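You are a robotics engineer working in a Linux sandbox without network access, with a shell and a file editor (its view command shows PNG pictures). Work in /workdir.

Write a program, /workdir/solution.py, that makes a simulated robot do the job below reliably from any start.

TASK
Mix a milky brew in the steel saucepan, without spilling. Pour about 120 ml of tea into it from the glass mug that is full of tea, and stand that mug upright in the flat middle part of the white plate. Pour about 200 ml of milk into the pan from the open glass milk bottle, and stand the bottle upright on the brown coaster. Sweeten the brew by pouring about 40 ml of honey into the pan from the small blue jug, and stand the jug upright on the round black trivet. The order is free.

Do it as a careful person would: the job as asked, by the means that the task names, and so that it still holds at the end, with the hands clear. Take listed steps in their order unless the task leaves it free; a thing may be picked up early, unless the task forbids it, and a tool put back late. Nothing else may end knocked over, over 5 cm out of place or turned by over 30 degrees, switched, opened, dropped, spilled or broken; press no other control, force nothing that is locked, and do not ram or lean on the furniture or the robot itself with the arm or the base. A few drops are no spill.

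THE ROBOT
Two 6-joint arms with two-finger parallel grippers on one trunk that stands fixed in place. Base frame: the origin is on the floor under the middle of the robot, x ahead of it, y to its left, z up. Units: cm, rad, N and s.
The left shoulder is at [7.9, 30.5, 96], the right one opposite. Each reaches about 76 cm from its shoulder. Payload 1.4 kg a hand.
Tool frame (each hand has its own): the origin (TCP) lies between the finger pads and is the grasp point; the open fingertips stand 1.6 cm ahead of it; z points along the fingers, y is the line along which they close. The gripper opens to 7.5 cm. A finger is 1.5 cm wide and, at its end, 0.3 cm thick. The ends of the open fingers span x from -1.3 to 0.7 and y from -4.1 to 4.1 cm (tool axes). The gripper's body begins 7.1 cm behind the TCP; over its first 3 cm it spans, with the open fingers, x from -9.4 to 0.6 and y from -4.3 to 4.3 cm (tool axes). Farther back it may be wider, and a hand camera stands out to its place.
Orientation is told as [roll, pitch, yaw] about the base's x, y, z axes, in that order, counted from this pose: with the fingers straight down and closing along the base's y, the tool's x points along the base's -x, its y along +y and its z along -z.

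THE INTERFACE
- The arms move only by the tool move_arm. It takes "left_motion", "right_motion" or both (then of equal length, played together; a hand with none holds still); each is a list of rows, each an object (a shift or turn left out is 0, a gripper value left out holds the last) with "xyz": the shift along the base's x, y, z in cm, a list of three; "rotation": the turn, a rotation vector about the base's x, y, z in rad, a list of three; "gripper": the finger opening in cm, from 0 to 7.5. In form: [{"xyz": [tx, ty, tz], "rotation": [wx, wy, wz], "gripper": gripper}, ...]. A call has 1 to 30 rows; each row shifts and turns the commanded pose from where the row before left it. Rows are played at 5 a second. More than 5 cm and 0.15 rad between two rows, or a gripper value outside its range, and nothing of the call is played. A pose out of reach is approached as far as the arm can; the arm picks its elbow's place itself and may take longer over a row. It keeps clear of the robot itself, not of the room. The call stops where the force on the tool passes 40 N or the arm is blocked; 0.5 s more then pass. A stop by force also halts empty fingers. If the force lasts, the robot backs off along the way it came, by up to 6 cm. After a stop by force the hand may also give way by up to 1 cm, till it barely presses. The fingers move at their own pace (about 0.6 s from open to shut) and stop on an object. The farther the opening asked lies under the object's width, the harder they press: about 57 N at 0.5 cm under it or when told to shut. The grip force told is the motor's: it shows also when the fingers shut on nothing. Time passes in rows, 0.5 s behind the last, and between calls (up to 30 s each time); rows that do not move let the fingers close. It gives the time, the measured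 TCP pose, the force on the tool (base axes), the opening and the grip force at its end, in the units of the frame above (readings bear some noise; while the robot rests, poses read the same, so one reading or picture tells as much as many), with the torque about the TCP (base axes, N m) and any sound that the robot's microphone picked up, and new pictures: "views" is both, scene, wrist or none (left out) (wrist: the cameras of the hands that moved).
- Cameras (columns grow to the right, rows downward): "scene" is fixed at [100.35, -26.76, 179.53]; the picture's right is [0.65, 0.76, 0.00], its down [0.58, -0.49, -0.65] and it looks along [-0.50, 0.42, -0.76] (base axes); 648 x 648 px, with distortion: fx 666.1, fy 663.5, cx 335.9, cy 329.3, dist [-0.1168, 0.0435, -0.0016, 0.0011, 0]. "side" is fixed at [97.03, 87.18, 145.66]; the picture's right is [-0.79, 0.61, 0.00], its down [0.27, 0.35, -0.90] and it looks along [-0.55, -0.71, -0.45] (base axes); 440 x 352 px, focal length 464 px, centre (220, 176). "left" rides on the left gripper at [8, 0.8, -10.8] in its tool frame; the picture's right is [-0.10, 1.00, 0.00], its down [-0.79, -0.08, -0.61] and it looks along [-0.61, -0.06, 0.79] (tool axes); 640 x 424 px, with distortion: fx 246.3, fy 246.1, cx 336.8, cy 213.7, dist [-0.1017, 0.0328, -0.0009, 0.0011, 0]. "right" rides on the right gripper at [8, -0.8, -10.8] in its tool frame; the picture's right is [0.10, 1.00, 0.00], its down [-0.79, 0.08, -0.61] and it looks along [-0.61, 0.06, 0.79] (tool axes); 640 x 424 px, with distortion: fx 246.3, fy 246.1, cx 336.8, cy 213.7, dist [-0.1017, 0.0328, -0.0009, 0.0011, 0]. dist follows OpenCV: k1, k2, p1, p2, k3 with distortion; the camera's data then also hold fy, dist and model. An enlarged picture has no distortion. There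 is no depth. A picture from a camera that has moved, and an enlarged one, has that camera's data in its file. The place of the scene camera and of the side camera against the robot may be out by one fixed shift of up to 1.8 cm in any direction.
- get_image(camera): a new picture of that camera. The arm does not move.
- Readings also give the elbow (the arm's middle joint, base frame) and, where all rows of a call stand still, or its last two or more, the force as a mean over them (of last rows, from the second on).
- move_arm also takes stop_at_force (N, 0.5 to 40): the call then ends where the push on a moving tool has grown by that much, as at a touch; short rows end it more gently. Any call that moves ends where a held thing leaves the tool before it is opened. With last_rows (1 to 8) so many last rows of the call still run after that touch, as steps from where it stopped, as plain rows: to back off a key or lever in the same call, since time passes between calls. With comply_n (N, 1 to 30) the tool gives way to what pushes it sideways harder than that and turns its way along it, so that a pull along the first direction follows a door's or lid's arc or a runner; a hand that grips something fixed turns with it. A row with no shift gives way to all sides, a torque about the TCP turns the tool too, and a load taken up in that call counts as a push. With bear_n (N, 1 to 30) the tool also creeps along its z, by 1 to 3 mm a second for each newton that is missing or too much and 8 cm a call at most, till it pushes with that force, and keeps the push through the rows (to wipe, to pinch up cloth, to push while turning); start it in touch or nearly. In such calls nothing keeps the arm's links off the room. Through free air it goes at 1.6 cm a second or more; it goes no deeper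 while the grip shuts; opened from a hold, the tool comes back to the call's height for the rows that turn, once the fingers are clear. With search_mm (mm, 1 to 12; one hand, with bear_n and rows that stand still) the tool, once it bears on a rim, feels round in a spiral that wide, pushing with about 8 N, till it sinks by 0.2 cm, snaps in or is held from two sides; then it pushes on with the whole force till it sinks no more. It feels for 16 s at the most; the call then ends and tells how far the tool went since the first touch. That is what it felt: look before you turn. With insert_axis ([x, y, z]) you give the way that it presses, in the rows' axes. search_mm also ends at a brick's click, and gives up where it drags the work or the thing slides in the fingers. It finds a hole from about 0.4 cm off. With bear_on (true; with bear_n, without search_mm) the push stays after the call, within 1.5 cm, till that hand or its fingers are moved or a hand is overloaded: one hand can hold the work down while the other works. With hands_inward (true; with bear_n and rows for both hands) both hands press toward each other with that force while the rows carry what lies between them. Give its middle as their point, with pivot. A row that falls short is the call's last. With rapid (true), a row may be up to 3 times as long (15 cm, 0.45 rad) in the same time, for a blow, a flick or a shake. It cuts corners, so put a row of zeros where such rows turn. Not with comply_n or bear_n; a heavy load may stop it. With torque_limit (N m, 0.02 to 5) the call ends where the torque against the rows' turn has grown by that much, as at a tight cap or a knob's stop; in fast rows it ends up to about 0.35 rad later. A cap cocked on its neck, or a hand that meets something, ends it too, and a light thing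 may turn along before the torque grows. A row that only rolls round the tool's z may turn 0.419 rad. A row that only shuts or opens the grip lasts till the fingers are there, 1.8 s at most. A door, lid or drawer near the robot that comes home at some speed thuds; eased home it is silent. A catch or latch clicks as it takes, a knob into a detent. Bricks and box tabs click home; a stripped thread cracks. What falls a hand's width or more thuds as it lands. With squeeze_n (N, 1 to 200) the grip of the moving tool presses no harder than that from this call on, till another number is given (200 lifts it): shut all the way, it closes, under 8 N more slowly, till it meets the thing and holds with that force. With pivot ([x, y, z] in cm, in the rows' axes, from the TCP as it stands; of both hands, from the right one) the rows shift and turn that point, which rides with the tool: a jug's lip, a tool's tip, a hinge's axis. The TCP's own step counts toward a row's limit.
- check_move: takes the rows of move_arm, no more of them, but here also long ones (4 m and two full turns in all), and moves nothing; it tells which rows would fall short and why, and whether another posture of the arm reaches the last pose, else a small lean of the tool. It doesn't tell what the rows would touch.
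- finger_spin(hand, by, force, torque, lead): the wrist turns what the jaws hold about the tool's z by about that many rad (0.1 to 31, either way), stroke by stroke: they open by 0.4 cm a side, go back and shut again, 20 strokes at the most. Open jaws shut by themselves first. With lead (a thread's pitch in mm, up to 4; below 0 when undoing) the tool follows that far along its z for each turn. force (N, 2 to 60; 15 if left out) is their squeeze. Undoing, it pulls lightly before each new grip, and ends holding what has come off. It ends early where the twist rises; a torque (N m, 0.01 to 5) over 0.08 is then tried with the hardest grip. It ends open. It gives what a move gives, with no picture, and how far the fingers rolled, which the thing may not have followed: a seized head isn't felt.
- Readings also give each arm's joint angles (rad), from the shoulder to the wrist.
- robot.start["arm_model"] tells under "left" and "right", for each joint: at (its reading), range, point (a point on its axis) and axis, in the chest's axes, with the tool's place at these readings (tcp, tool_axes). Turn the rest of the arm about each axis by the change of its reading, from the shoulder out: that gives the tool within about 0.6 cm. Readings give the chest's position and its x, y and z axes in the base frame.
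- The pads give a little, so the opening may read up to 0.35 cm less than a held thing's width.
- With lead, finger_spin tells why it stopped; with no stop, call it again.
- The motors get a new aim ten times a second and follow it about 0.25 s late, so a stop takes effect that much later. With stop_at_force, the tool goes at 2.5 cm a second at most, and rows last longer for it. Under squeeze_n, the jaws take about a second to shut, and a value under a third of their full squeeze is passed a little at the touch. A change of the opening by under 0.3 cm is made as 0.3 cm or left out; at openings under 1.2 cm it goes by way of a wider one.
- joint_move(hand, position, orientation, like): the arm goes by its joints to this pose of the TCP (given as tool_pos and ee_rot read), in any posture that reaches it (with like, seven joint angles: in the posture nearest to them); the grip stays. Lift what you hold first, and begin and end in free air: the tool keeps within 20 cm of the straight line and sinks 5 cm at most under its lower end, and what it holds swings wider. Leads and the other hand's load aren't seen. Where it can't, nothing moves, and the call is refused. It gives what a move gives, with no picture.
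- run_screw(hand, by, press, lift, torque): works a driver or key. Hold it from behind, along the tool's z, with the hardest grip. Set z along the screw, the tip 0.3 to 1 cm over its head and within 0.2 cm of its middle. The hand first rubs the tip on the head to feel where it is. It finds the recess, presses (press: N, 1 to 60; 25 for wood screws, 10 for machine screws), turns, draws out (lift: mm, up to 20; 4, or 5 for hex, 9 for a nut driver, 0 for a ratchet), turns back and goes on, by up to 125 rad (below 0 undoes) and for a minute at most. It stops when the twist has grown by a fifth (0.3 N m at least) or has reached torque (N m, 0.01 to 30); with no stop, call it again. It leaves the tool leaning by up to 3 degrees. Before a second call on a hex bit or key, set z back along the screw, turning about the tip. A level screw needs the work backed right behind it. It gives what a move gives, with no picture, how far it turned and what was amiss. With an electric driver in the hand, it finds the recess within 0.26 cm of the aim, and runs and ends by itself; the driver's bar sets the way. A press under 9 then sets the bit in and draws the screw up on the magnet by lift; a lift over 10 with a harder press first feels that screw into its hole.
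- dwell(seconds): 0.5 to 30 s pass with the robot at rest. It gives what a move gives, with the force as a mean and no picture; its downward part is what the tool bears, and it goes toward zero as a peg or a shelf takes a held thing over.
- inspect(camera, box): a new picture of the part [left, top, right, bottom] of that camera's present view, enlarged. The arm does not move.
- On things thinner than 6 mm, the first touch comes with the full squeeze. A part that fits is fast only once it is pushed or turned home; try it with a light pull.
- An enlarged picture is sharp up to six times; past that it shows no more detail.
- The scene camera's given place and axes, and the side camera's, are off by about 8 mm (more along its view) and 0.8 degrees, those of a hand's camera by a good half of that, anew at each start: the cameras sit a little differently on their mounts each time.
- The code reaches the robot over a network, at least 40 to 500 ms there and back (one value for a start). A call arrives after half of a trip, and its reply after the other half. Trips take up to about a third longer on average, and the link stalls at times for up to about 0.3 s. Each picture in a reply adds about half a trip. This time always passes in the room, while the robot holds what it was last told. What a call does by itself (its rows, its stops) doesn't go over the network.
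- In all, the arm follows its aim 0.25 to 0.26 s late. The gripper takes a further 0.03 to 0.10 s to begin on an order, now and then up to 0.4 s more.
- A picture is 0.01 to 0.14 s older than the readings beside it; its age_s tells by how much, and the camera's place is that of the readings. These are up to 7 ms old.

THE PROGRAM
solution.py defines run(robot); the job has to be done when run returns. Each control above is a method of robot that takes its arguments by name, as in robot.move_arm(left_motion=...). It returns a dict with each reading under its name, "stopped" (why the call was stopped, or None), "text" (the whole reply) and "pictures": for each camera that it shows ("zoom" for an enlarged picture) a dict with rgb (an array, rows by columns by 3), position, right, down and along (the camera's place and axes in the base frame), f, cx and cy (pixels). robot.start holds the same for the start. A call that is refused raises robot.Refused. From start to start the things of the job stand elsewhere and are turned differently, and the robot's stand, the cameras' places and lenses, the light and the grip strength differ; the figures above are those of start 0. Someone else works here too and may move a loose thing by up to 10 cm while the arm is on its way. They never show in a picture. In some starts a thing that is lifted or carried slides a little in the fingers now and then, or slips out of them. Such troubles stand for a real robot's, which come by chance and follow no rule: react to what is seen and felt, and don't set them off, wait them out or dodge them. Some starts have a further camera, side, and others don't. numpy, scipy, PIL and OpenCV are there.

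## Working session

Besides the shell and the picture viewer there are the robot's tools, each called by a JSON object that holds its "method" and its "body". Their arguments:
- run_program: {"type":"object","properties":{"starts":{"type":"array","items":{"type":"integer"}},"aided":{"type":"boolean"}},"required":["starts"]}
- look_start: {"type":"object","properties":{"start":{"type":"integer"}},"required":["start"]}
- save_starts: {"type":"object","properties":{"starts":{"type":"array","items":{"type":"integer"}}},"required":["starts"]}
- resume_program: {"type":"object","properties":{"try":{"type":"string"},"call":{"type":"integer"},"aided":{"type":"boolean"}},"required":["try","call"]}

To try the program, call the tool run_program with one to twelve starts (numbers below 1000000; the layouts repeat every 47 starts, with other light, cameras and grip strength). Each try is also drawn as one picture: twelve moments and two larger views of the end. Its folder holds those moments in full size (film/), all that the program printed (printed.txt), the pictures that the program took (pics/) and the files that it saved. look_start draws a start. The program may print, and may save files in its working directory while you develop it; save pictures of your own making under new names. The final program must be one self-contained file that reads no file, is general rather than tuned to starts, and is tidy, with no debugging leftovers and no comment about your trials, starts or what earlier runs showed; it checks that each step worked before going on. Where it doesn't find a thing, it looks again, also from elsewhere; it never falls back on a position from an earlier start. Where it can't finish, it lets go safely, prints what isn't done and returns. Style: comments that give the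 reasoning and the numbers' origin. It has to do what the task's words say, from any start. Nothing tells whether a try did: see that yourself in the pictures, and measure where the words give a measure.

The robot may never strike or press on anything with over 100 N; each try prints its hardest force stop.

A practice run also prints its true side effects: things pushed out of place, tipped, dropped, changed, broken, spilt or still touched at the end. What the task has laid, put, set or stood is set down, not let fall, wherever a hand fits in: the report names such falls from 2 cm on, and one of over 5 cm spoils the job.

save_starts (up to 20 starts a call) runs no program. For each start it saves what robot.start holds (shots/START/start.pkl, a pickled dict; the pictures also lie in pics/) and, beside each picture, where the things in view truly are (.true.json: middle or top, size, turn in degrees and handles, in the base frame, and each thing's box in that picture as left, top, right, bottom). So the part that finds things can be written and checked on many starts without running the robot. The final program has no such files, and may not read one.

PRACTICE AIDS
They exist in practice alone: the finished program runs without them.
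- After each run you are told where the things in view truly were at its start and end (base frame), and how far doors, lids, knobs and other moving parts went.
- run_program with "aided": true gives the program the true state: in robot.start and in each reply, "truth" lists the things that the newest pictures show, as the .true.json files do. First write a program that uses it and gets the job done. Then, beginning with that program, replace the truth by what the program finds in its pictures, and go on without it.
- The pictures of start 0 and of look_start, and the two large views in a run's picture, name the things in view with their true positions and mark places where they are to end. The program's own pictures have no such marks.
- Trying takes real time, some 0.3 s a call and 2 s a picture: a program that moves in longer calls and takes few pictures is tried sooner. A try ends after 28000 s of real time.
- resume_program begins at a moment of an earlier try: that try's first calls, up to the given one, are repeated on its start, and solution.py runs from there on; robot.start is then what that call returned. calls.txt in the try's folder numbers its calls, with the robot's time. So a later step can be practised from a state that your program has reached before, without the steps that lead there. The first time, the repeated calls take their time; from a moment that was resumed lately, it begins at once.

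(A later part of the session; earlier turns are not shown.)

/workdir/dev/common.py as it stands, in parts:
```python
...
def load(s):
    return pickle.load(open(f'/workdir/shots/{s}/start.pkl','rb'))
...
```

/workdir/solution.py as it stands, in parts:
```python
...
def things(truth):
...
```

```bash
mkdir -p /workdir/src; cd /workdir/src; cat > a_head.py <<'E'
"""Pours tea, milk and honey into the saucepan and stands each vessel on its mat."""

import itertools
from typing import NamedTuple

import cv2
import numpy as np
from scipy.interpolate import PchipInterpolator
from scipy.ndimage import distance_transform_edt
from scipy.spatial.transform import Rotation

DEG = np.pi / 180
UP = np.array([0.0, 0.0, 1.0])
COUNTER = 90.0  # height of the worktop, cm


class Trouble(Exception):
    """A step did not work out."""


# ---------------------------------------------------------------- geometry

def unit(v):
    return v / (np.linalg.norm(v, axis=-1, keepdims=True) + 1e-12)


def turn(axis, angle=1.0):
    """Rotation matrices about `axis` by `angle` times its length (both may be arrays)."""
    vec = np.asarray(axis, float) * np.asarray(angle, float)[..., None]
    return Rotation.from_rotvec(vec.reshape(-1, 3)).as_matrix().reshape(vec.shape + (3,))


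def turn_vector(R):
    return Rotation.from_matrix(R).as_rotvec()


def heading(azimuth):
    a = np.asarray(azimuth, float)
    return np.stack([np.cos(a), np.sin(a), 0 * a], -1)


def azimuth_of(v):
    return np.arctan2(v[..., 1], v[..., 0])


def wrap(angle):
    return (angle + np.pi) % (2 * np.pi) - np.pi


def spline(points, count):
    """`count` evenly spaced points on a smooth curve through the given ones."""
    points = np.array(points, float)
    run = np.r_[0, np.cumsum(np.linalg.norm(np.diff(points, axis=0), axis=1))]
    return PchipInterpolator(run, points)(np.linspace(0, run[-1], count))


class Pose(NamedTuple):
    """Position and axes of a frame; either may hold a stack of them."""
    p: np.ndarray
    R: np.ndarray

    def __matmul__(self, other):
        return Pose(self.p + (self.R @ other.p[..., None])[..., 0], self.R @ other.R)

    def inverse(self):
        back = np.swapaxes(self.R, -1, -2)
        return Pose(-(back @ self.p[..., None])[..., 0], back)

    def carry(self, points):
        """Points (n, 3) of this frame in the outer one."""
        return self.p[..., None, :] + points @ np.swapaxes(self.R, -1, -2)

    def shifted(self, by):
        return Pose(self.p + by, self.R)

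    def full(self):
        """The same with both members spread to one stack shape."""
        shape = np.broadcast_shapes(self.p.shape[:-1], self.R.shape[:-2])
        return Pose(np.broadcast_to(self.p, shape + (3,)), np.broadcast_to(self.R, shape + (3, 3)))

    def at(self, index):
        p, R = self.full()
        return Pose(p[index], R[index])


def upright(position, yaw=0.0):
    return Pose(np.asarray(position, float), turn(UP, yaw))


def chain(*paths):
    """Poses and stacks of poses joined into one stack."""
    paths = [path.full() for path in paths]
    return Pose(np.vstack([path.p.reshape(-1, 3) for path in paths]),
                np.vstack([path.R.reshape(-1, 3, 3) for path in paths]))


E
cat > b_arm.py <<'E'
# ---------------------------------------------------------------- the arm's build
# Lengths and limits are those of robot.start["arm_model"] with its joints turned to zero.

SIDE = {"left": 1.0, "right": -1.0}
UPPER_ARM, FOREARM, FOREARM_BEND, WRIST_LINK = 26.4, 25.22, 0.240, 7.4
WRIST = np.array([-4.4, 0.0, -16.63])  # where the last two joint axes cross, tool frame
LIMITS = np.array([[-2.5, -1.536, 0.035, -1.536, -1.536, -2.059],
                   [2.5, 2.059, 3.054, 1.536, 1.536, 2.059]])
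OPEN = 7.5


def shoulder(hand):
    """The point of the first joint's axis at shoulder height."""
    return np.array([6.0, 30.0 * SIDE[hand], 96.0])


def tool_axes(azimuth, pitch):
    """Fingers toward `azimuth`, `pitch` below the level, closing level, camera underneath."""
    return turn(UP, azimuth) @ turn([0, 1, 0], np.pi / 2 + pitch)


def posture(hand, tool):
    """Inverse kinematics. Gives the room left to the arm's limits (cm; below zero the pose is
    out of reach) and the centres of balls that cover the wrist motors and the forearm."""
    p, R = tool.full()
    wrist = p + R @ WRIST - shoulder(hand)
    swing = azimuth_of(wrist)
    M = turn(UP, -swing) @ R
    pitch = np.arctan2(M[..., 0, 2], M[..., 2, 2]) % (2 * np.pi)
    radius = np.hypot(wrist[..., 0], wrist[..., 1])
    x, z = radius - 2 - WRIST_LINK * np.sin(pitch), wrist[..., 2] - WRIST_LINK * np.cos(pitch)
    span = np.hypot(x, z)
    bend = np.arccos(np.clip((span ** 2 - UPPER_ARM ** 2 - FOREARM ** 2) / (2 * UPPER_ARM * FOREARM), -1, 1))
    lift = np.arctan2(x, z) - np.arctan2(FOREARM * np.sin(bend), UPPER_ARM + FOREARM * np.cos(bend))
    elbow = bend + FOREARM_BEND
    angles = np.stack([swing, lift, elbow, pitch - lift - elbow, np.arcsin(np.clip(-M[..., 1, 2], -1, 1)),
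                       np.arctan2(M[..., 1, 0], M[..., 1, 1])], -1)
    # A joint's room counts as the way that a point 15 cm from its axis could still go. With the
    # wrist under 9 cm from the first axis, that joint would have to whip round.
    room = 15 * np.minimum(angles - LIMITS[0], LIMITS[1] - angles).min(-1)
    room = np.minimum.reduce([room, 1.5 * (UPPER_ARM + FOREARM - span), radius - 9])

    def in_plane(out, up):
        return shoulder(hand) + heading(swing) * out[..., None] + UP * up[..., None]

    at_elbow = in_plane(2 + UPPER_ARM * np.sin(lift), UPPER_ARM * np.cos(lift))
    at_wrist = in_plane(2 + x, z)
    yaw_motor = in_plane(radius - 6 * np.cos(pitch), wrist[..., 2] + 6 * np.sin(pitch))
    balls = [yaw_motor] + [at_wrist + (at_elbow - at_wrist) * t for t in np.linspace(0, 1, 6)]
    return room, np.stack(balls, -2)


ARM_BALL = 3.8  # radius of those balls


def hand_balls(hand, opening):
    """Balls (x, y, z, radius; tool frame) that cover the hand, measured in pictures of it.
    The fingers are triangular plates that thicken from 0.3 cm at the tip to 2.3 cm."""
    balls = []
    for z, top, thick in [(1.2, -0.7, 0.4), (0, -1.8, 0.5), (-1.2, -2.7, 0.7), (-2.4, -3.5, 1.1),
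                          (-3.8, -4.9, 1.6), (-5.8, -8.5, 2.3)]:
        r = thick / 2
        for x in np.linspace(0.7 - r, top + r, int((0.7 - top) / (1 + r)) + 2):
            balls += [(x, side * (opening / 2 + r), z, r) for side in (-1, 1)]
    balls += [(x, y, -8.1, 1.0) for x in np.linspace(-0.4, -8.4, 5) for y in np.linspace(-3.3, 3.3, 5)]
    balls += [(-4.4, 0, z, 3.0) for z in (-11.5, -14.5, -17.5, -20.5)]
    balls += [(x, 0.09 * x * SIDE[hand], -11.9, 0.7) for x in (0, 1.6, 3.2, 4.8, 6.4)]  # camera stalk
    balls += [(8.65, 0.8 * SIDE[hand], -11.6, 1.5)]  # camera
    return np.array(balls)


def sweep(hand, start, end, count=12):
    """Tool poses from `start` to `end` on an arc about the shoulder. Two poses that hold a
    vessel upright differ by a turn about the vertical, so it stays upright between them."""
    t = np.linspace(0, 1, count)
    polar, axes = [], []
    for pose in (start, end):
        wrist = pose.p + pose.R @ WRIST - shoulder(hand)
        polar.append(np.array([azimuth_of(wrist), np.hypot(*wrist[:2]), wrist[2]]))
        axes.append(turn(UP, -polar[-1][0]) @ pose.R)
    swing, radius, height = (polar[0] + (polar[1] - polar[0]) * t[:, None]).T
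    R = turn(UP, swing) @ turn(turn_vector(axes[1] @ axes[0].T), t) @ axes[0]
    return Pose(shoulder(hand) + heading(swing) * radius[:, None] + UP * height[:, None] - R @ WRIST, R)


def line(start, end, count=6):
    """Tool poses on the straight line from `start` to `end`."""
    t = np.linspace(0, 1, count)
    return Pose(start.p + (end.p - start.p) * t[:, None], turn(turn_vector(end.R @ start.R.T), t) @ start.R)


def rest_pose(hand):
    """Folded and swung outward, behind the worktop's edge and out of the cameras' way."""
    swing = SIDE[hand] * 55 * DEG
    return Pose(shoulder(hand) + 24 * heading(swing) + 9 * UP, tool_axes(swing, 20 * DEG))


E
cat > c_shapes.py <<'E'
# ---------------------------------------------------------------- the things' shapes

def circle(z, radius, count):
    return heading((np.arange(count) + 0.5) * 2 * np.pi / count) * radius + z * UP


class Shape:
    """A body of revolution about z, with its origin under its foot and its handle toward x.

    wall:   (z, radius) up the outside.
    rings:  edges that run round it, as (z, radius, roundness, part). The edge is the outline of a
            torus with that minor radius: its outer one, or its inner one if the value is negative.
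            `part` tells whether "all" of it shows or only the "near" or "far" half.
    handle: (radius, z) along the handle's middle; `girth` is its half thickness and half width.
    spout:  how far the rim is drawn out opposite the handle, and over what angle.
    inside: (z, radius) up the cavity.
    """

    def __init__(self, wall, rings, glass=False, flat=False, handle=None, girth=None, spout=None, inside=None):
        self.wall, self.rings, self.glass, self.flat = spline(wall, 40), rings, glass, flat
        self.handle = None if handle is None else spline(handle, 20)
        self.girth, self.spout = girth, spout
        self.inside = None if inside is None else spline(inside, 60)
        self.height = max([self.wall[-1, 0]] + [z + abs(round_) for z, _, round_, _ in rings])
        self.width = self.wall[:, 1].max()
        self._distances = self._distance_table()

    def radius(self, z):
        return np.interp(z, *self.wall.T)

    def _distance_table(self):
        """Signed distance to the body over (radius, z), in steps of 1 mm."""
        r, z = np.meshgrid(np.arange(0, 30, 0.1), np.arange(0, 40, 0.1), indexing="ij")
        solid = (r <= self.radius(z)) & (z <= self.height)
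        return (distance_transform_edt(~solid) - distance_transform_edt(solid)) * 0.1

    def handle_gap(self, points):
        """Distance of points (in the shape's frame) from the handle."""
        if self.handle is None:
            return np.full(points.shape[:-1], 99.0)
        thick, wide = self.girth
        flat = ((points[..., None, ::2] - self.handle) ** 2).sum(-1).min(-1)
        return np.sqrt(flat + np.maximum(np.abs(points[..., 1]) - (wide - thick), 0) ** 2) - thick

    def body_gap(self, points):
        i = np.minimum(np.hypot(points[..., 0], points[..., 1]) * 10 + 0.5, 299).astype(int)
        return self._distances[i, np.clip(points[..., 2] * 10 + 0.5, 0, 399).astype(int)]

    def gap(self, points):
        gap = self.body_gap(points)
        if self.handle is not None:
            near = (np.abs(points[..., 1]) < 9) & (points[..., 0] > 0)
            gap[near] = np.minimum(gap[near], self.handle_gap(points[near]))
        return gap

    def balls(self):
        """Points of the surface, about 2 cm apart, in the form of hand_balls."""
        heights = np.linspace(0, self.height, int(self.height / 2) + 2)
        points = np.vstack([circle(z, self.radius(z), 10) for z in heights])
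        balls = np.c_[points, np.zeros(len(points))]
        if self.handle is not None:
            balls = np.vstack([balls, [(r, 0, z, self.girth[1]) for r, z in self.handle[::3]]])
        return balls

    def outline(self, eye):
        """Points and tangents of the edges seen from `eye`, all in the shape's frame."""
        parts = [] if self.flat else self._sides(eye)
        parts += [self._ring(eye, *ring) for ring in self.rings]
        if self.handle is not None:
            middle = np.insert(self.handle, 1, 0, axis=1)
            along = unit(np.gradient(middle, axis=0))
            across = unit(np.cross(along, middle - eye))
            half = np.hypot(self.girth[0] * np.hypot(across[:, 0], across[:, 2]), self.girth[1] * across[:, 1])
            parts += [(middle + side * half[:, None] * across, along) for side in (-1, 1)]
        points, tangents = (np.vstack(column) for column in zip(*parts))
        seen = np.ones(len(points), bool)
        if not self.flat:
            rays = points[:, None] + unit(eye - points)[:, None] * np.arange(0.5, 20, 0.5)[:, None]
            hidden = ((self.body_gap(rays) < -0.25) & (rays[..., 2] > 0)).any(1)
            from_above = (points[:, 2] > self.height - 0.6) & (eye[2] > self.height)
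            seen = ~hidden | from_above | (self.glass & (points[:, 2] > self.height - 2.5))
        self.last_groups = np.concatenate([np.full(len(a), i) for i, (a, b) in enumerate(parts)])[seen]  # DEV
        return points[seen], unit(tangents[seen])

    def _sides(self, eye):
        """The two lines along which sight grazes the wall."""
        z, r = self.wall.T
        slope = np.gradient(r, z)
        cosine = (r + slope * (eye[2] - z)) / np.hypot(*eye[:2])
        z, r, slope, cosine = (column[np.abs(cosine) < 0.97] for column in (z, r, slope, cosine))
        parts = []
        for side in (-1, 1):
            out = heading(azimuth_of(eye) + side * np.arccos(cosine))
            points = out * r[:, None] + z[:, None] * UP
            plain = (z < self.height - 2.3) | (out[:, 0] > -0.6) | (self.spout is None)
            parts.append((points[plain], np.cross(out - slope[:, None] * UP, points - eye)[plain]))
        return parts

    def _ring(self, eye, z, r, roundness, part):
        points = circle(z, r, 40)
        if self.spout and z > self.height / 2:
            points[:, :2] *= 1 + self.spout_bulge(azimuth_of(points))[:, None] / r
        along = np.roll(points, -1, 0) - np.roll(points, 1, 0)
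        across = unit(np.cross(along, eye - points)) * np.sign(eye[2] - z)
        near = points[:, :2] @ eye[:2] > r * r
        shown = {"all": near | True, "near": near, "far": ~near}[part]
        return (points + roundness * across)[shown], along[shown]

    def spout_bulge(self, azimuth):
        out, angle = self.spout or (0, 1)
        return out * np.exp(-(wrap(azimuth - np.pi) / angle) ** 2)


SHAPES = {
    "mug": Shape(wall=[(0.3, 3.2), (3, 3.18), (5, 3.22), (8, 3.42), (10, 3.68), (11.9, 4.0)],
                 rings=[(11.95, 3.86, 0.14, "all"), (0.3, 2.9, 0.3, "near")], glass=True,
                 handle=[(3.9, 9.4), (5.4, 9.45), (6.0, 9.0), (5.8, 7.3), (4.95, 5.5), (3.5, 4.7)], girth=(0.4, 0.6),
                 inside=[(0.6, 2.9), (3, 2.92), (5, 2.96), (8, 3.16), (10, 3.42), (12.1, 3.75)]),
    "bottle": Shape(wall=[(0.8, 3.6), (8, 3.6), (10.1, 3.38), (13.2, 2.62), (16.3, 1.88), (18.6, 1.85)],
                    rings=[(18.6, 1.65, 0.2, "all"), (17.1, 1.9, 0.12, "near"), (0.7, 2.9, 0.7, "near")], glass=True,
                    inside=[(0.6, 3.0), (1.2, 3.35), (8, 3.35), (10.1, 3.13), (13.2, 2.37), (16.3, 1.6), (18.8, 1.5)]),
    "jug": Shape(wall=[(0.4, 2.8), (1.5, 3.3), (3.4, 3.75), (5.5, 3.42), (7.75, 2.98), (9.7, 3.08)],
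                 rings=[(9.8, 2.92, 0.17, "all"), (0.4, 2.35, 0.4, "near")], spout=(0.85, 0.42),
                 handle=[(3.3, 8.25), (4.6, 8.7), (6.2, 8.1), (7.08, 6.4), (6.5, 4.5), (5.2, 3.1), (4, 2.6)],
                 girth=(0.43, 0.62),
                 inside=[(0.5, 2.5), (1.5, 2.97), (3.4, 3.42), (5.5, 3.1), (7.75, 2.66), (10, 2.78)]),
    "pan": Shape(wall=[(1.0, 8.2), (2, 8.5), (4, 8.65), (8.2, 8.8)],
                 rings=[(8.6, 9.33, 0.07, "all"), (1.0, 7.2, 1.0, "near")],
                 handle=[(9.3, 7.5), (13.3, 8.7), (16, 9.6), (20, 10.6), (27, 11.5)], girth=(0.85, 1.2)),
    "plate": Shape(wall=[(0, 6), (1.7, 10)], rings=[(1.75, 9.85, 0.15, "all")], flat=True),
    "coaster": Shape(wall=[(0, 5), (0.6, 5)], rings=[(0.5, 4.9, 0.1, "far"), (0.1, 4.9, 0.1, "near")], flat=True),
    "trivet": Shape(wall=[(0, 8.5), (1.8, 8.5)], rings=[(1.4, 8.1, 0.4, "all")], flat=True),
}


class Job(NamedTuple):
    liquid: str
    millilitres: float
    mat: str
    seat: float    # height at which the vessel stands on its mat
    leeway: float  # how far from the mat's middle it may be put
    grip: float    # height at which it is gripped
    pitches: tuple  # the hand's pitches that suit that grip, degrees
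    steepest: float  # the largest tilt that the pour may need, degrees


JOBS = {
    "mug": Job("tea", 120, "plate", 0.8, 0.0, 6.3, (26, 30), 80),
    "bottle": Job("milk", 200, "coaster", 0.6, 0.0, 10.6, (10, 18), 95),
    "jug": Job("honey", 40, "trivet", 1.8, 3.2, 8.2, (16, 22, 30), 80),
}


E
cat > e_plan.py <<'E'
# ---------------------------------------------------------------- planning

AMPLE = 3.0  # more clearance than this (cm) makes a way no better
AZIMUTHS = np.arange(-170, 181, 10) * DEG


def things_gap(things, points, radii):
    """Least distance of each set of balls (..., n, 3) from the things."""
    gap = np.full(points.shape[:-2], AMPLE)
    for name, pose in things.items():
        gap = np.minimum(gap, (SHAPES[name].gap((points - pose.p) @ pose.R) - radii).min(-1))
    return gap


def without(things, *names):
    return {name: pose for name, pose in things.items() if name not in names}


class Mover:
    """One hand, with or without a vessel in it; `hold` is the vessel's pose in the tool frame."""

    def __init__(self, hand, vessel=None, hold=None, opening=OPEN):
        self.hand, self.vessel, self.hold = hand, vessel, hold
        self.balls = hand_balls(hand, opening)
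        self.load = None if vessel is None else SHAPES[vessel].balls()

    def clearance(self, tools, things, resting_on=None):
        """For each way (the last axis of the stack `tools`): its least room to the arm's limits,
        the worktop and the things. `resting_on` names what the load may touch, besides the worktop."""
        tools = tools.full()
        room, arm = posture(self.hand, tools)
        room = np.minimum(room.min(-1), AMPLE)
        live = room > 0
        tools, arm = tools.at(live), arm[live]
        points = tools.carry(self.balls[:, :3])
        gaps = [things_gap(things, arm, ARM_BALL), things_gap(things, points, self.balls[:, 3]),
                1.5 * (points[..., 2] - self.balls[:, 3] - COUNTER).min(-1)]
        if self.vessel:
            points = (tools @ self.hold).carry(self.load[:, :3])
            gaps.append(things_gap(without(things, *resting_on or ()), points, self.load[:, 3]))
            if resting_on is None:
                gaps.append(points[..., 2].min(-1) - COUNTER)
        room = np.array(room)
        room[live] = np.minimum(room[live], np.minimum.reduce(gaps).min(-1))
        return room

    def tool_for(self, vessel_pose):
        return vessel_pose @ self.hold.inverse()

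    def route(self, start, end, things):
        """The way from `start` to `end` that keeps clear best: direct, or lifted and drawn in."""
        ends = min(self.clearance(chain(start, end), things), 2.5)
        best, best_room = None, -np.inf
        for rise, draw in [(0, 0), (4, 0), (8, 0), (8, 6), (13, 0), (13, 6), (13, 14), (19, 6), (19, 14), (25, 14)]:
            level = min(start.p[2], end.p[2]) + rise
            stops = [start]
            for pose in (start, end):
                inward = unit((shoulder(self.hand) - pose.p) * [1, 1, 0])
                inward *= np.clip(np.linalg.norm(pose.p - shoulder(self.hand)) - 50, 0, draw)
                stops.append(pose.shifted(max(level - pose.p[2], 0) * UP + inward))
            stops = stops + [end] if rise else [start, end]
            legs = [sweep(self.hand, a, b, 8 + int(np.linalg.norm(b.p - a.p) / 2)) for a, b in zip(stops, stops[1:])]
            room = self.clearance(chain(*legs), things)
            if room > best_room:
                best, best_room = legs, room
            if room > ends - 0.2:
                break
        return best, best_room


def ideal_hold(vessel, handle_angle, pitch):
    """The vessel's pose in the tool frame for a grip across its axis, with its handle
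    `handle_angle` round from the fingers' direction. The mug is gripped 0.5 cm short of its
    axis, or its handle would meet the palm."""
    short = 0.5 if vessel == "mug" else 0.0
    tool = Pose(np.array([-short, 0, JOBS[vessel].grip]), tool_axes(0, pitch))
    return tool.inverse() @ upright(np.zeros(3), handle_angle)


def slides(tools, offsets, count=5):
    """Straight ways that end at `tools` and begin `offsets` (back, up) from them."""
    tools = tools.full()
    back = -heading(azimuth_of(tools.R[..., 2]))
    shift = back * offsets[0] + UP * offsets[1]
    return Pose(tools.p[..., None, :] + shift[..., None, :] * np.linspace(1, 0, count)[:, None],
                tools.R[..., None, :, :])


def ways_in(vessel):
    """Where (back, up) the open hand may begin its way onto the vessel, and end its way off it.
    The mug's rim is wider than the hand opens, so the hand has to pass under it."""
    return [(8.5, 2.0), (7.5, 0.5)] if vessel == "mug" else [(9.0, 3.0), (7.0, 6.0), (3.0, 7.0)]


def fits_round(hand, vessel, hold):
    """Clearance between the vessel's handle and the hand, on the way in and when shut."""
    shape, tool = SHAPES[vessel], hold.inverse()
    gaps = []
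    for opening, way in [(OPEN, slides(tool, ways_in(vessel)[0])), (2 * shape.radius(JOBS[vessel].grip), tool)]:
        balls = hand_balls(hand, opening)
        gaps.append((shape.handle_gap(way.carry(balls[:, :3])) - balls[:, 3]).min())
    return min(gaps)


class Pour(NamedTuple):
    """Tilting a vessel over the pan."""
    lip: np.ndarray    # the point of its rim that the liquid leaves by, in its own frame
    toward: float      # azimuth of the stream
    over: np.ndarray   # the point of the worktop under the lip
    tilts: np.ndarray
    heights: np.ndarray  # of the lip at those tilts

    def vessel_at(self, tilt):
        toward = np.asarray(self.toward)
        R = turn(np.cross(UP, heading(toward)), tilt) @ turn(UP, toward - azimuth_of(self.lip))
        height = np.asarray(np.interp(tilt, self.tilts, self.heights))
        return Pose(self.over + height[..., None] * UP - R @ self.lip, R)


LIP_SHORT = 2.0  # the lip stays this far short of the pan's middle, as the stream arcs forward


def lip_point(vessel, azimuth):
    shape = SHAPES[vessel]
    z, r = shape.inside[-1]
    return heading(azimuth) * (r + shape.spout_bulge(azimuth)) + z * UP


def lip_heights(vessel, tilts):
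    """The lowest heights of the lip at which the vessel stays 2 cm above the pan's rim."""
    lip, pan = lip_point(vessel, np.pi), SHAPES["pan"]
    points = (SHAPES[vessel].balls()[:, :3] - lip) @ np.swapaxes(turn([0, -1, 0], tilts), -1, -2)
    over_pan = np.hypot(points[..., 0] + LIP_SHORT, points[..., 1]) < pan.width + 3
    return pan.height + 2 + np.where(over_pan, -points[..., 2], 0.5).max(-1).clip(0.5)


def plan_pour(mover, things):
    """The best way to tilt the held vessel over the pan, and its clearance."""
    vessel, pan = mover.vessel, things["pan"].p
    tilts = np.linspace(0, JOBS[vessel].steepest, 9) * DEG
    heights = lip_heights(vessel, tilts)
    # The jug pours by its spout. The others pour to either side of the fingers, so that the
    # wrist rolls and their weight bears on both pads instead of twisting between them.
    fingers = azimuth_of(mover.hold.R[2])
    sides = [np.pi] if SHAPES[vessel].spout else fingers + np.array([90, -90, 65, -65]) * DEG
    best, best_worth, best_room = None, -np.inf, -np.inf
    for (rank, side), extra in itertools.product(enumerate(sides), (0, 2.5)):
        toward = AZIMUTHS[:, None]
        pours = Pour(lip_point(vessel, side), toward, pan - LIP_SHORT * heading(toward), tilts, heights + extra)
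        tools = mover.tool_for(pours.vessel_at(tilts))
        room = mover.clearance(tools, without(things, vessel))
        worth = np.minimum(room, 2.0) - 0.2 * (rank // 2) - 0.15 * extra - 0.3 * strain(mover.hand, tools.at((slice(None), 0)))
        i = worth.argmax()
        if worth[i] > best_worth:
            best, best_worth, best_room = pours._replace(toward=AZIMUTHS[i], over=pours.over[i, 0]), worth[i], room[i]
    return best, best_room


def strain(hand, tools):
    """How far the fingers point away from the arm's own direction (rad); ties go to the least."""
    return np.abs(wrap(azimuth_of(tools.R[..., 2]) - azimuth_of(tools.p - shoulder(hand))))


class Setdown(NamedTuple):
    spot: np.ndarray  # from the mat's origin to the vessel's
    yaw: float
    way_in: tuple     # (back, up) from where the vessel is brought down
    way_out: tuple    # (back, up) to where the open hand leaves


def plan_setdown(mover, things):
    """The best way to stand the held vessel on its mat, and its clearance."""
    job, rest = JOBS[mover.vessel], without(things, mover.vessel)
    offsets = np.vstack([np.zeros((1, 3))] + [circle(0, job.leeway * k, 8) for k in (0.5, 1) if job.leeway])
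    spots = offsets + job.seat * UP
    tools = mover.tool_for(upright(things[job.mat].p + spots[:, None], AZIMUTHS))
    ins, outs = [(0.0, 5.0), (4.0, 3.5)], ways_in(mover.vessel)
    room_in = np.array([mover.clearance(slides(tools, way, 3), rest, [job.mat]) for way in ins])
    room_out = np.array([Mover(mover.hand).clearance(slides(tools, way, 4), rest) for way in outs])
    room = np.minimum(room_in.max(0), room_out.max(0))
    worth = np.minimum(room, 2.2) - 0.2 * np.linalg.norm(offsets, axis=1)[:, None] - 0.3 * strain(mover.hand, tools)
    i, j = np.unravel_index(worth.argmax(), worth.shape)

    def first_good(rooms):
        return int(np.argmax(rooms[:, i, j] >= min(rooms[:, i, j].max(), 2.0)))

    return Setdown(spots[i], AZIMUTHS[j], ins[first_good(room_in)], outs[first_good(room_out)]), room[i, j]


class Grasp(NamedTuple):
    worth: float
    hand: str
    hold: Pose
    way_in: tuple
    rooms: tuple = ()  # DEV


def plan_grasps(vessel, things):
    """Grasps of the vessel, best first, judged by the tightest place on the whole errand."""
    pose, rest, grasps = things[vessel], without(things, vessel), []
    has_handle = SHAPES[vessel].handle is not None
    # Handles go between the fingers or under one of them, toward the palm. The jug's spout
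    # then points away from the hand.
    angles = np.pi + np.arange(-50, 51, 10) * DEG if has_handle else AZIMUTHS
    for hand, pitch in itertools.product(SIDE, JOBS[vessel].pitches):
        later = None
        for angle in angles:
            hold = ideal_hold(vessel, angle, pitch * DEG)
            tool = pose @ hold.inverse()
            snug = fits_round(hand, vessel, hold)
            rooms = [Mover(hand).clearance(slides(tool, way), rest) for way in ways_in(vessel)]
            room = min(max(rooms), posture(hand, tool.shifted(4 * UP))[0])
            if snug < 0.15 or room < 0.3:
                continue
            if later is None or has_handle:
                mover = Mover(hand, vessel, hold)
                later = plan_setdown(mover, things)[1]
                later = (later, plan_pour(mover, things)[1] if later > 0 else later)
            worth = min(room, *later, 2.0) + 0.15 * room + min(snug, 0.6) - 0.3 * strain(hand, tool)
            way = ways_in(vessel)[int(np.argmax(np.array(rooms) >= min(max(rooms), 2.0)))]
            grasps.append(Grasp(float(worth), hand, hold, way, np.round([pitch, wrap(angle - np.pi) / DEG, azimuth_of(tool.R[:, 2]) / DEG, snug, room, *later], 1)))
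    return sorted(grasps, key=lambda grasp: -grasp.worth)


E
cd ../dev; cat > build.sh <<'E'
#!/bin/bash
cd /workdir/src; cat [a-g]_*.py > ../dev/sol.py; cat ../dev/sol.py "${@/#/../dev/}" > ../solution.py
E
chmod +x build.sh; ./build.sh; cat > truthmap.py <<'E'
NAMES={'glass mug':'mug','steel saucepan':'pan','glass milk bottle':'bottle','milk jug':'jug','white plate':'plate','coaster':'coaster','trivet':'trivet'}
def truth_map(truth):
    T={}
    for t in truth:
        n=NAMES.get(t['name'])
        if not n or n in T: continue
        c=np.array(t.get('centre',t.get('top')),float);y=np.radians(t['yaw'])
        c=c-heading(y)*{'mug':1.2,'pan':9.2,'jug':1.85}.get(n,0);c[2]=t['foot_top_z'][0] if 'foot_top_z' in t else 90
        T[n]=upright(c,y)
    return T
E
cat > t4.py <<'E'
from sol import *
import json,sys,time
exec(open('truthmap.py').read())
np.set_printoptions(precision=1,suppress=True,linewidth=200)
def tm(s): return truth_map(json.load(open(f'../shots/{s}/pics/000_scene.true.json'))['things'])
if __name__=='__main__':
  for s in eval(sys.argv[1]):
    T=tm(s);out=f'{s:2d}';t0=time.time()
    for v in sys.argv[2].split(','):
        g=plan_grasps(v,T)
        out+=f' | {v} '+(f'{g[0].hand[0]} {g[0].worth:.1f} {g[0].rooms}' if g else 'NONE')
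        T[v]=T[JOBS[v].mat].shifted(JOBS[v].seat*UP)
    print(out,f'{time.time()-t0:.0f}s',flush=True)
E
(python3 t4.py "range(0,47,2)" jug > o1.txt & python3 t4.py "range(1,47,2)" jug > o2.txt; wait); sort -n o1.txt o2.txt
```

```text
 0 | jug NONE 0s
 1 | jug r -1.9 [30.  30.  52.   0.7  3.  -2.9 -2.9] 0s
 2 | jug l 0.4 [ 22.  -20.  -82.    1.2   2.5  -0.2  -0.2] 0s
 3 | jug NONE 0s
 4 | jug l 0.8 [ 22.  -20.  -45.    1.2   3.   -0.   -0. ] 1s
 5 | jug r -17.4 [ 16.   30.   40.    0.2   2.4   3.  -18. ] 3s
 6 | jug l 0.9 [ 30.  -30.  -45.    0.7   3.   -0.   -0. ] 1s
 7 | jug l 0.5 [ 16.  -20.  -80.    1.    2.4  -0.2  -0.2] 0s
 8 | jug l -13.9 [ 16.  -20.  -90.    1.    1.9 -14.6 -14.6] 0s
 9 | jug l 1.2 [ 16.  -30.  -57.    0.2   2.4   0.9   2.1] 1s
10 | jug l 0.7 [ 22.  -20.  -45.    1.2   3.   -0.2  -0.2] 0s
11 | jug l 0.2 [22.  30.  69.   0.5  0.8 -0.  -0. ] 0s
12 | jug r -1.3 [22.  20.  70.   1.2  3.  -2.3 -2.3] 0s
13 | jug l 0.3 [ 30.  -30.  -72.    0.7   0.7  -0.   -0. ] 0s
14 | jug r -2.7 [30.  30.  74.   0.7  3.  -3.7 -3.7] 0s
15 | jug r 0.9 [30.  20.  50.   1.5  3.  -0.2 -0.2] 1s
16 | jug r 0.3 [ 30.  -30.  100.    0.7   0.5  -0.1  -0.1] 2s
17 | jug r -3.6 [16.  30.  49.   0.2  2.4  2.7 -4.1] 3s
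18 | jug l 0.2 [16.  30.  47.   0.2  2.4 -0.  -0. ] 1s
19 | jug l 0.5 [ 30.  -30.  -81.    0.7   1.8  -0.   -0. ] 0s
20 | jug r -17.4 [ 16.   30.   40.    0.2   2.4   3.  -18. ] 3s
21 | jug r 0.8 [30.  30.  67.   0.7  3.  -0.2 -0.2] 1s
22 | jug r 0.9 [30.  20.  50.   1.5  3.  -0.2 -0.2] 1s
23 | jug r -9.7 [ 16.   30.   40.    0.2   2.4   2.7 -10.2] 4s
24 | jug l 0.8 [ 22.  -20.  -68.    1.2   3.   -0.   -0. ] 1s
25 | jug r -3.6 [16.  30.  40.   0.2  2.4  3.  -4.1] 3s
26 | jug r 0.8 [30.  30.  65.   0.7  2.7 -0.2 -0.2] 1s
27 | jug l 0.8 [ 30.  -30.  -50.    0.7   3.   -0.   -0. ] 1s
28 | jug NONE 0s
29 | jug r -17.4 [ 16.   30.   40.    0.2   2.4   3.  -18. ] 3s
30 | jug l 1.2 [16.  30.  40.   0.2  2.4  0.9  2.1] 1s
31 | jug l 1.2 [16.  30.  40.   0.2  2.4  0.9  2.1] 1s
32 | jug r -17.4 [ 16.   30.   40.    0.2   2.4   3.  -18. ] 3s
33 | jug l 1.3 [16.  30.  34.   0.2  2.4  0.9  2.1] 2s
34 | jug r -27.1 [ 16.   30.   65.    0.2   2.4   2.5 -27.7] 1s
35 | jug l 0.6 [ 22.  -20.  -70.    1.2   2.6  -0.   -0. ] 0s
36 | jug NONE 0s
37 | jug r -17.5 [ 16.   30.   64.    0.2   2.3   3.  -18. ] 2s
38 | jug l 0.6 [ 22.  -20.  -67.    1.2   3.   -0.2  -0.2] 0s
39 | jug r 2.5 [22.  30.  40.   0.5  3.   2.4  1.7] 1s
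40 | jug r 0.9 [30.  20.  50.   1.5  3.  -0.2 -0.2] 2s
41 | jug r -0.9 [16.  20.  50.   1.   2.4 -1.8 -1.8] 0s
42 | jug r -9.8 [ 16.   30.   66.    0.2   2.4   2.7 -10.2] 3s
43 | jug l 0.4 [ 30.  -30.  -72.    0.7   1.   -0.   -0. ] 0s
44 | jug r -1.6 [22.  30.  79.   0.5  2.2 -2.3 -2.3] 0s
45 | jug l 1.0 [ 30.   30.  -19.    0.7   3.   -0.   -0. ] 2s
46 | jug r -3.6 [16.  30.  48.   0.2  2.4  2.9 -4.1] 3s
```

```bash
cd /workdir; ls -la . src dev; cat src/a_head.py src/b_arm.py
```

```text
.:
total 64
drwxr-xr-x  9 agent agent  4096 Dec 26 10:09 .
drwxr-xr-x 22 root  root   4096 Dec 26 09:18 ..
drwxr-xr-x  2 agent agent  4096 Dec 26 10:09 dev
drwxr-xr-x  2 agent agent  4096 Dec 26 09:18 pics
drwxr-xr-x 12 agent agent  4096 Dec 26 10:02 runs
drwxr-xr-x 62 agent agent  4096 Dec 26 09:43 shots
-rw-r--r--  1 agent agent 26839 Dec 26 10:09 solution.py
drwxr-xr-x  2 agent agent  4096 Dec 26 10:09 src
drwxr-xr-x  3 agent agent  4096 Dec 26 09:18 start0
drwxr-xr-x  2 agent agent  4096 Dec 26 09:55 viz

dev:
total 104
drwxr-xr-x 2 agent agent  4096 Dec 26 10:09 .
drwxr-xr-x 9 agent agent  4096 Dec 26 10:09 ..
-rwxr-xr-x 1 agent agent   113 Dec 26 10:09 build.sh
-rw-r--r-- 1 agent agent   486 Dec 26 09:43 common.py
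-rw-r--r-- 1 agent agent  5429 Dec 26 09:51 lib0.py
-rwxr-xr-x 1 agent agent    55 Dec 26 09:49 mk.sh
-rw-r--r-- 1 agent agent  1180 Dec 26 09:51 mont.py
-rw-r--r-- 1 agent agent  1303 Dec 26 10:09 o1.txt
-rw-r--r-- 1 agent agent  1322 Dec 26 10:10 o2.txt
-rw-r--r-- 1 agent agent   598 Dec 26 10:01 p1.py
-rw-r--r-- 1 agent agent   868 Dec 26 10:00 rect.py
-rw-r--r-- 1 agent agent 26839 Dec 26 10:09 sol.py
-rw-r--r-- 1 agent agent  1084 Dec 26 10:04 t1.py
-rw-r--r-- 1 agent agent  1926 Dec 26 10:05 t2.py
-rw-r--r-- 1 agent agent  2026 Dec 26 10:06 t3.py
-rw-r--r-- 1 agent agent   585 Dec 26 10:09 t4.py
-rw-r--r-- 1 agent agent   509 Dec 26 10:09 truthmap.py
-rw-r--r-- 1 agent agent  6717 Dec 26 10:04 vis0.py

src:
total 44
drwxr-xr-x 2 agent agent  4096 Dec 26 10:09 .
drwxr-xr-x 9 agent agent  4096 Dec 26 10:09 ..
-rw-r--r-- 1 agent agent  2858 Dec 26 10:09 a_head.py
-rw-r--r-- 1 agent agent  4856 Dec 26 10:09 b_arm.py
-rw-r--r-- 1 agent agent  8260 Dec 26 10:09 c_shapes.py
-rw-r--r-- 1 agent agent 10865 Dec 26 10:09 e_plan.py
"""Pours tea, milk and honey into the saucepan and stands each vessel on its mat."""

import itertools
from typing import NamedTuple

import cv2
import numpy as np
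from scipy.interpolate import PchipInterpolator
from scipy.ndimage import distance_transform_edt
from scipy.spatial.transform import Rotation

DEG = np.pi / 180
UP = np.array([0.0, 0.0, 1.0])
COUNTER = 90.0  # height of the worktop, cm


class Trouble(Exception):
    """A step did not work out."""


# ---------------------------------------------------------------- geometry

def unit(v):
    return v / (np.linalg.norm(v, axis=-1, keepdims=True) + 1e-12)


def turn(axis, angle=1.0):
    """Rotation matrices about `axis` by `angle` times its length (both may be arrays)."""
    vec = np.asarray(axis, float) * np.asarray(angle, float)[..., None]
    return Rotation.from_rotvec(vec.reshape(-1, 3)).as_matrix().reshape(vec.shape + (3,))


def turn_vector(R):
    return Rotation.from_matrix(R).as_rotvec()


def heading(azimuth):
    a = np.asarray(azimuth, float)
    return np.stack([np.cos(a), np.sin(a), 0 * a], -1)


def azimuth_of(v):
    return np.arctan2(v[..., 1], v[..., 0])


def wrap(angle):
    return (angle + np.pi) % (2 * np.pi) - np.pi


def spline(points, count):
    """`count` evenly spaced points on a smooth curve through the given ones."""
    points = np.array(points, float)
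    run = np.r_[0, np.cumsum(np.linalg.norm(np.diff(points, axis=0), axis=1))]
    return PchipInterpolator(run, points)(np.linspace(0, run[-1], count))


class Pose(NamedTuple):
    """Position and axes of a frame; either may hold a stack of them."""
    p: np.ndarray
    R: np.ndarray

    def __matmul__(self, other):
        return Pose(self.p + (self.R @ other.p[..., None])[..., 0], self.R @ other.R)

    def inverse(self):
        back = np.swapaxes(self.R, -1, -2)
        return Pose(-(back @ self.p[..., None])[..., 0], back)

    def carry(self, points):
        """Points (n, 3) of this frame in the outer one."""
        return self.p[..., None, :] + points @ np.swapaxes(self.R, -1, -2)

    def shifted(self, by):
        return Pose(self.p + by, self.R)

    def full(self):
        """The same with both members spread to one stack shape."""
        shape = np.broadcast_shapes(self.p.shape[:-1], self.R.shape[:-2])
        return Pose(np.broadcast_to(self.p, shape + (3,)), np.broadcast_to(self.R, shape + (3, 3)))

    def at(self, index):
        p, R = self.full()
        return Pose(p[index], R[index])


def upright(position, yaw=0.0):
    return Pose(np.asarray(position, float), turn(UP, yaw))


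def chain(*paths):
    """Poses and stacks of poses joined into one stack."""
    paths = [path.full() for path in paths]
    return Pose(np.vstack([path.p.reshape(-1, 3) for path in paths]),
                np.vstack([path.R.reshape(-1, 3, 3) for path in paths]))


# ---------------------------------------------------------------- the arm's build
# Lengths and limits are those of robot.start["arm_model"] with its joints turned to zero.

SIDE = {"left": 1.0, "right": -1.0}
UPPER_ARM, FOREARM, FOREARM_BEND, WRIST_LINK = 26.4, 25.22, 0.240, 7.4
WRIST = np.array([-4.4, 0.0, -16.63])  # where the last two joint axes cross, tool frame
LIMITS = np.array([[-2.5, -1.536, 0.035, -1.536, -1.536, -2.059],
                   [2.5, 2.059, 3.054, 1.536, 1.536, 2.059]])
OPEN = 7.5


def shoulder(hand):
    """The point of the first joint's axis at shoulder height."""
    return np.array([6.0, 30.0 * SIDE[hand], 96.0])


def tool_axes(azimuth, pitch):
    """Fingers toward `azimuth`, `pitch` below the level, closing level, camera underneath."""
    return turn(UP, azimuth) @ turn([0, 1, 0], np.pi / 2 + pitch)


def posture(hand, tool):
    """Inverse kinematics. Gives the room left to the arm's limits (cm; below zero the pose is
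    out of reach) and the centres of balls that cover the wrist motors and the forearm."""
    p, R = tool.full()
    wrist = p + R @ WRIST - shoulder(hand)
    swing = azimuth_of(wrist)
    M = turn(UP, -swing) @ R
    pitch = np.arctan2(M[..., 0, 2], M[..., 2, 2]) % (2 * np.pi)
    radius = np.hypot(wrist[..., 0], wrist[..., 1])
    x, z = radius - 2 - WRIST_LINK * np.sin(pitch), wrist[..., 2] - WRIST_LINK * np.cos(pitch)
    span = np.hypot(x, z)
    bend = np.arccos(np.clip((span ** 2 - UPPER_ARM ** 2 - FOREARM ** 2) / (2 * UPPER_ARM * FOREARM), -1, 1))
    lift = np.arctan2(x, z) - np.arctan2(FOREARM * np.sin(bend), UPPER_ARM + FOREARM * np.cos(bend))
    elbow = bend + FOREARM_BEND
    angles = np.stack([swing, lift, elbow, pitch - lift - elbow, np.arcsin(np.clip(-M[..., 1, 2], -1, 1)),
                       np.arctan2(M[..., 1, 0], M[..., 1, 1])], -1)
    # A joint's room counts as the way that a point 15 cm from its axis could still go. With the
    # wrist under 9 cm from the first axis, that joint would have to whip round.
    room = 15 * np.minimum(angles - LIMITS[0], LIMITS[1] - angles).min(-1)
    room = np.minimum.reduce([room, 1.5 * (UPPER_ARM + FOREARM - span), radius - 9])

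    def in_plane(out, up):
        return shoulder(hand) + heading(swing) * out[..., None] + UP * up[..., None]

    at_elbow = in_plane(2 + UPPER_ARM * np.sin(lift), UPPER_ARM * np.cos(lift))
    at_wrist = in_plane(2 + x, z)
    yaw_motor = in_plane(radius - 6 * np.cos(pitch), wrist[..., 2] + 6 * np.sin(pitch))
    balls = [yaw_motor] + [at_wrist + (at_elbow - at_wrist) * t for t in np.linspace(0, 1, 6)]
    return room, np.stack(balls, -2)


ARM_BALL = 3.8  # radius of those balls


def hand_balls(hand, opening):
    """Balls (x, y, z, radius; tool frame) that cover the hand, measured in pictures of it.
    The fingers are triangular plates that thicken from 0.3 cm at the tip to 2.3 cm."""
    balls = []
    for z, top, thick in [(1.2, -0.7, 0.4), (0, -1.8, 0.5), (-1.2, -2.7, 0.7), (-2.4, -3.5, 1.1),
                          (-3.8, -4.9, 1.6), (-5.8, -8.5, 2.3)]:
        r = thick / 2
        for x in np.linspace(0.7 - r, top + r, int((0.7 - top) / (1 + r)) + 2):
            balls += [(x, side * (opening / 2 + r), z, r) for side in (-1, 1)]
    balls += [(x, y, -8.1, 1.0) for x in np.linspace(-0.4, -8.4, 5) for y in np.linspace(-3.3, 3.3, 5)]
    balls += [(-4.4, 0, z, 3.0) for z in (-11.5, -14.5, -17.5, -20.5)]
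    balls += [(x, 0.09 * x * SIDE[hand], -11.9, 0.7) for x in (0, 1.6, 3.2, 4.8, 6.4)]  # camera stalk
    balls += [(8.65, 0.8 * SIDE[hand], -11.6, 1.5)]  # camera
    return np.array(balls)


def sweep(hand, start, end, count=12):
    """Tool poses from `start` to `end` on an arc about the shoulder. Two poses that hold a
    vessel upright differ by a turn about the vertical, so it stays upright between them."""
    t = np.linspace(0, 1, count)
    polar, axes = [], []
    for pose in (start, end):
        wrist = pose.p + pose.R @ WRIST - shoulder(hand)
        polar.append(np.array([azimuth_of(wrist), np.hypot(*wrist[:2]), wrist[2]]))
        axes.append(turn(UP, -polar[-1][0]) @ pose.R)
    swing, radius, height = (polar[0] + (polar[1] - polar[0]) * t[:, None]).T
    R = turn(UP, swing) @ turn(turn_vector(axes[1] @ axes[0].T), t) @ axes[0]
    return Pose(shoulder(hand) + heading(swing) * radius[:, None] + UP * height[:, None] - R @ WRIST, R)


def line(start, end, count=6):
    """Tool poses on the straight line from `start` to `end`."""
    t = np.linspace(0, 1, count)
    return Pose(start.p + (end.p - start.p) * t[:, None], turn(turn_vector(end.R @ start.R.T), t) @ start.R)


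def rest_pose(hand):
    """Folded and swung outward, behind the worktop's edge and out of the cameras' way."""
    swing = SIDE[hand] * 55 * DEG
    return Pose(shoulder(hand) + 24 * heading(swing) + 9 * UP, tool_axes(swing, 20 * DEG))
```

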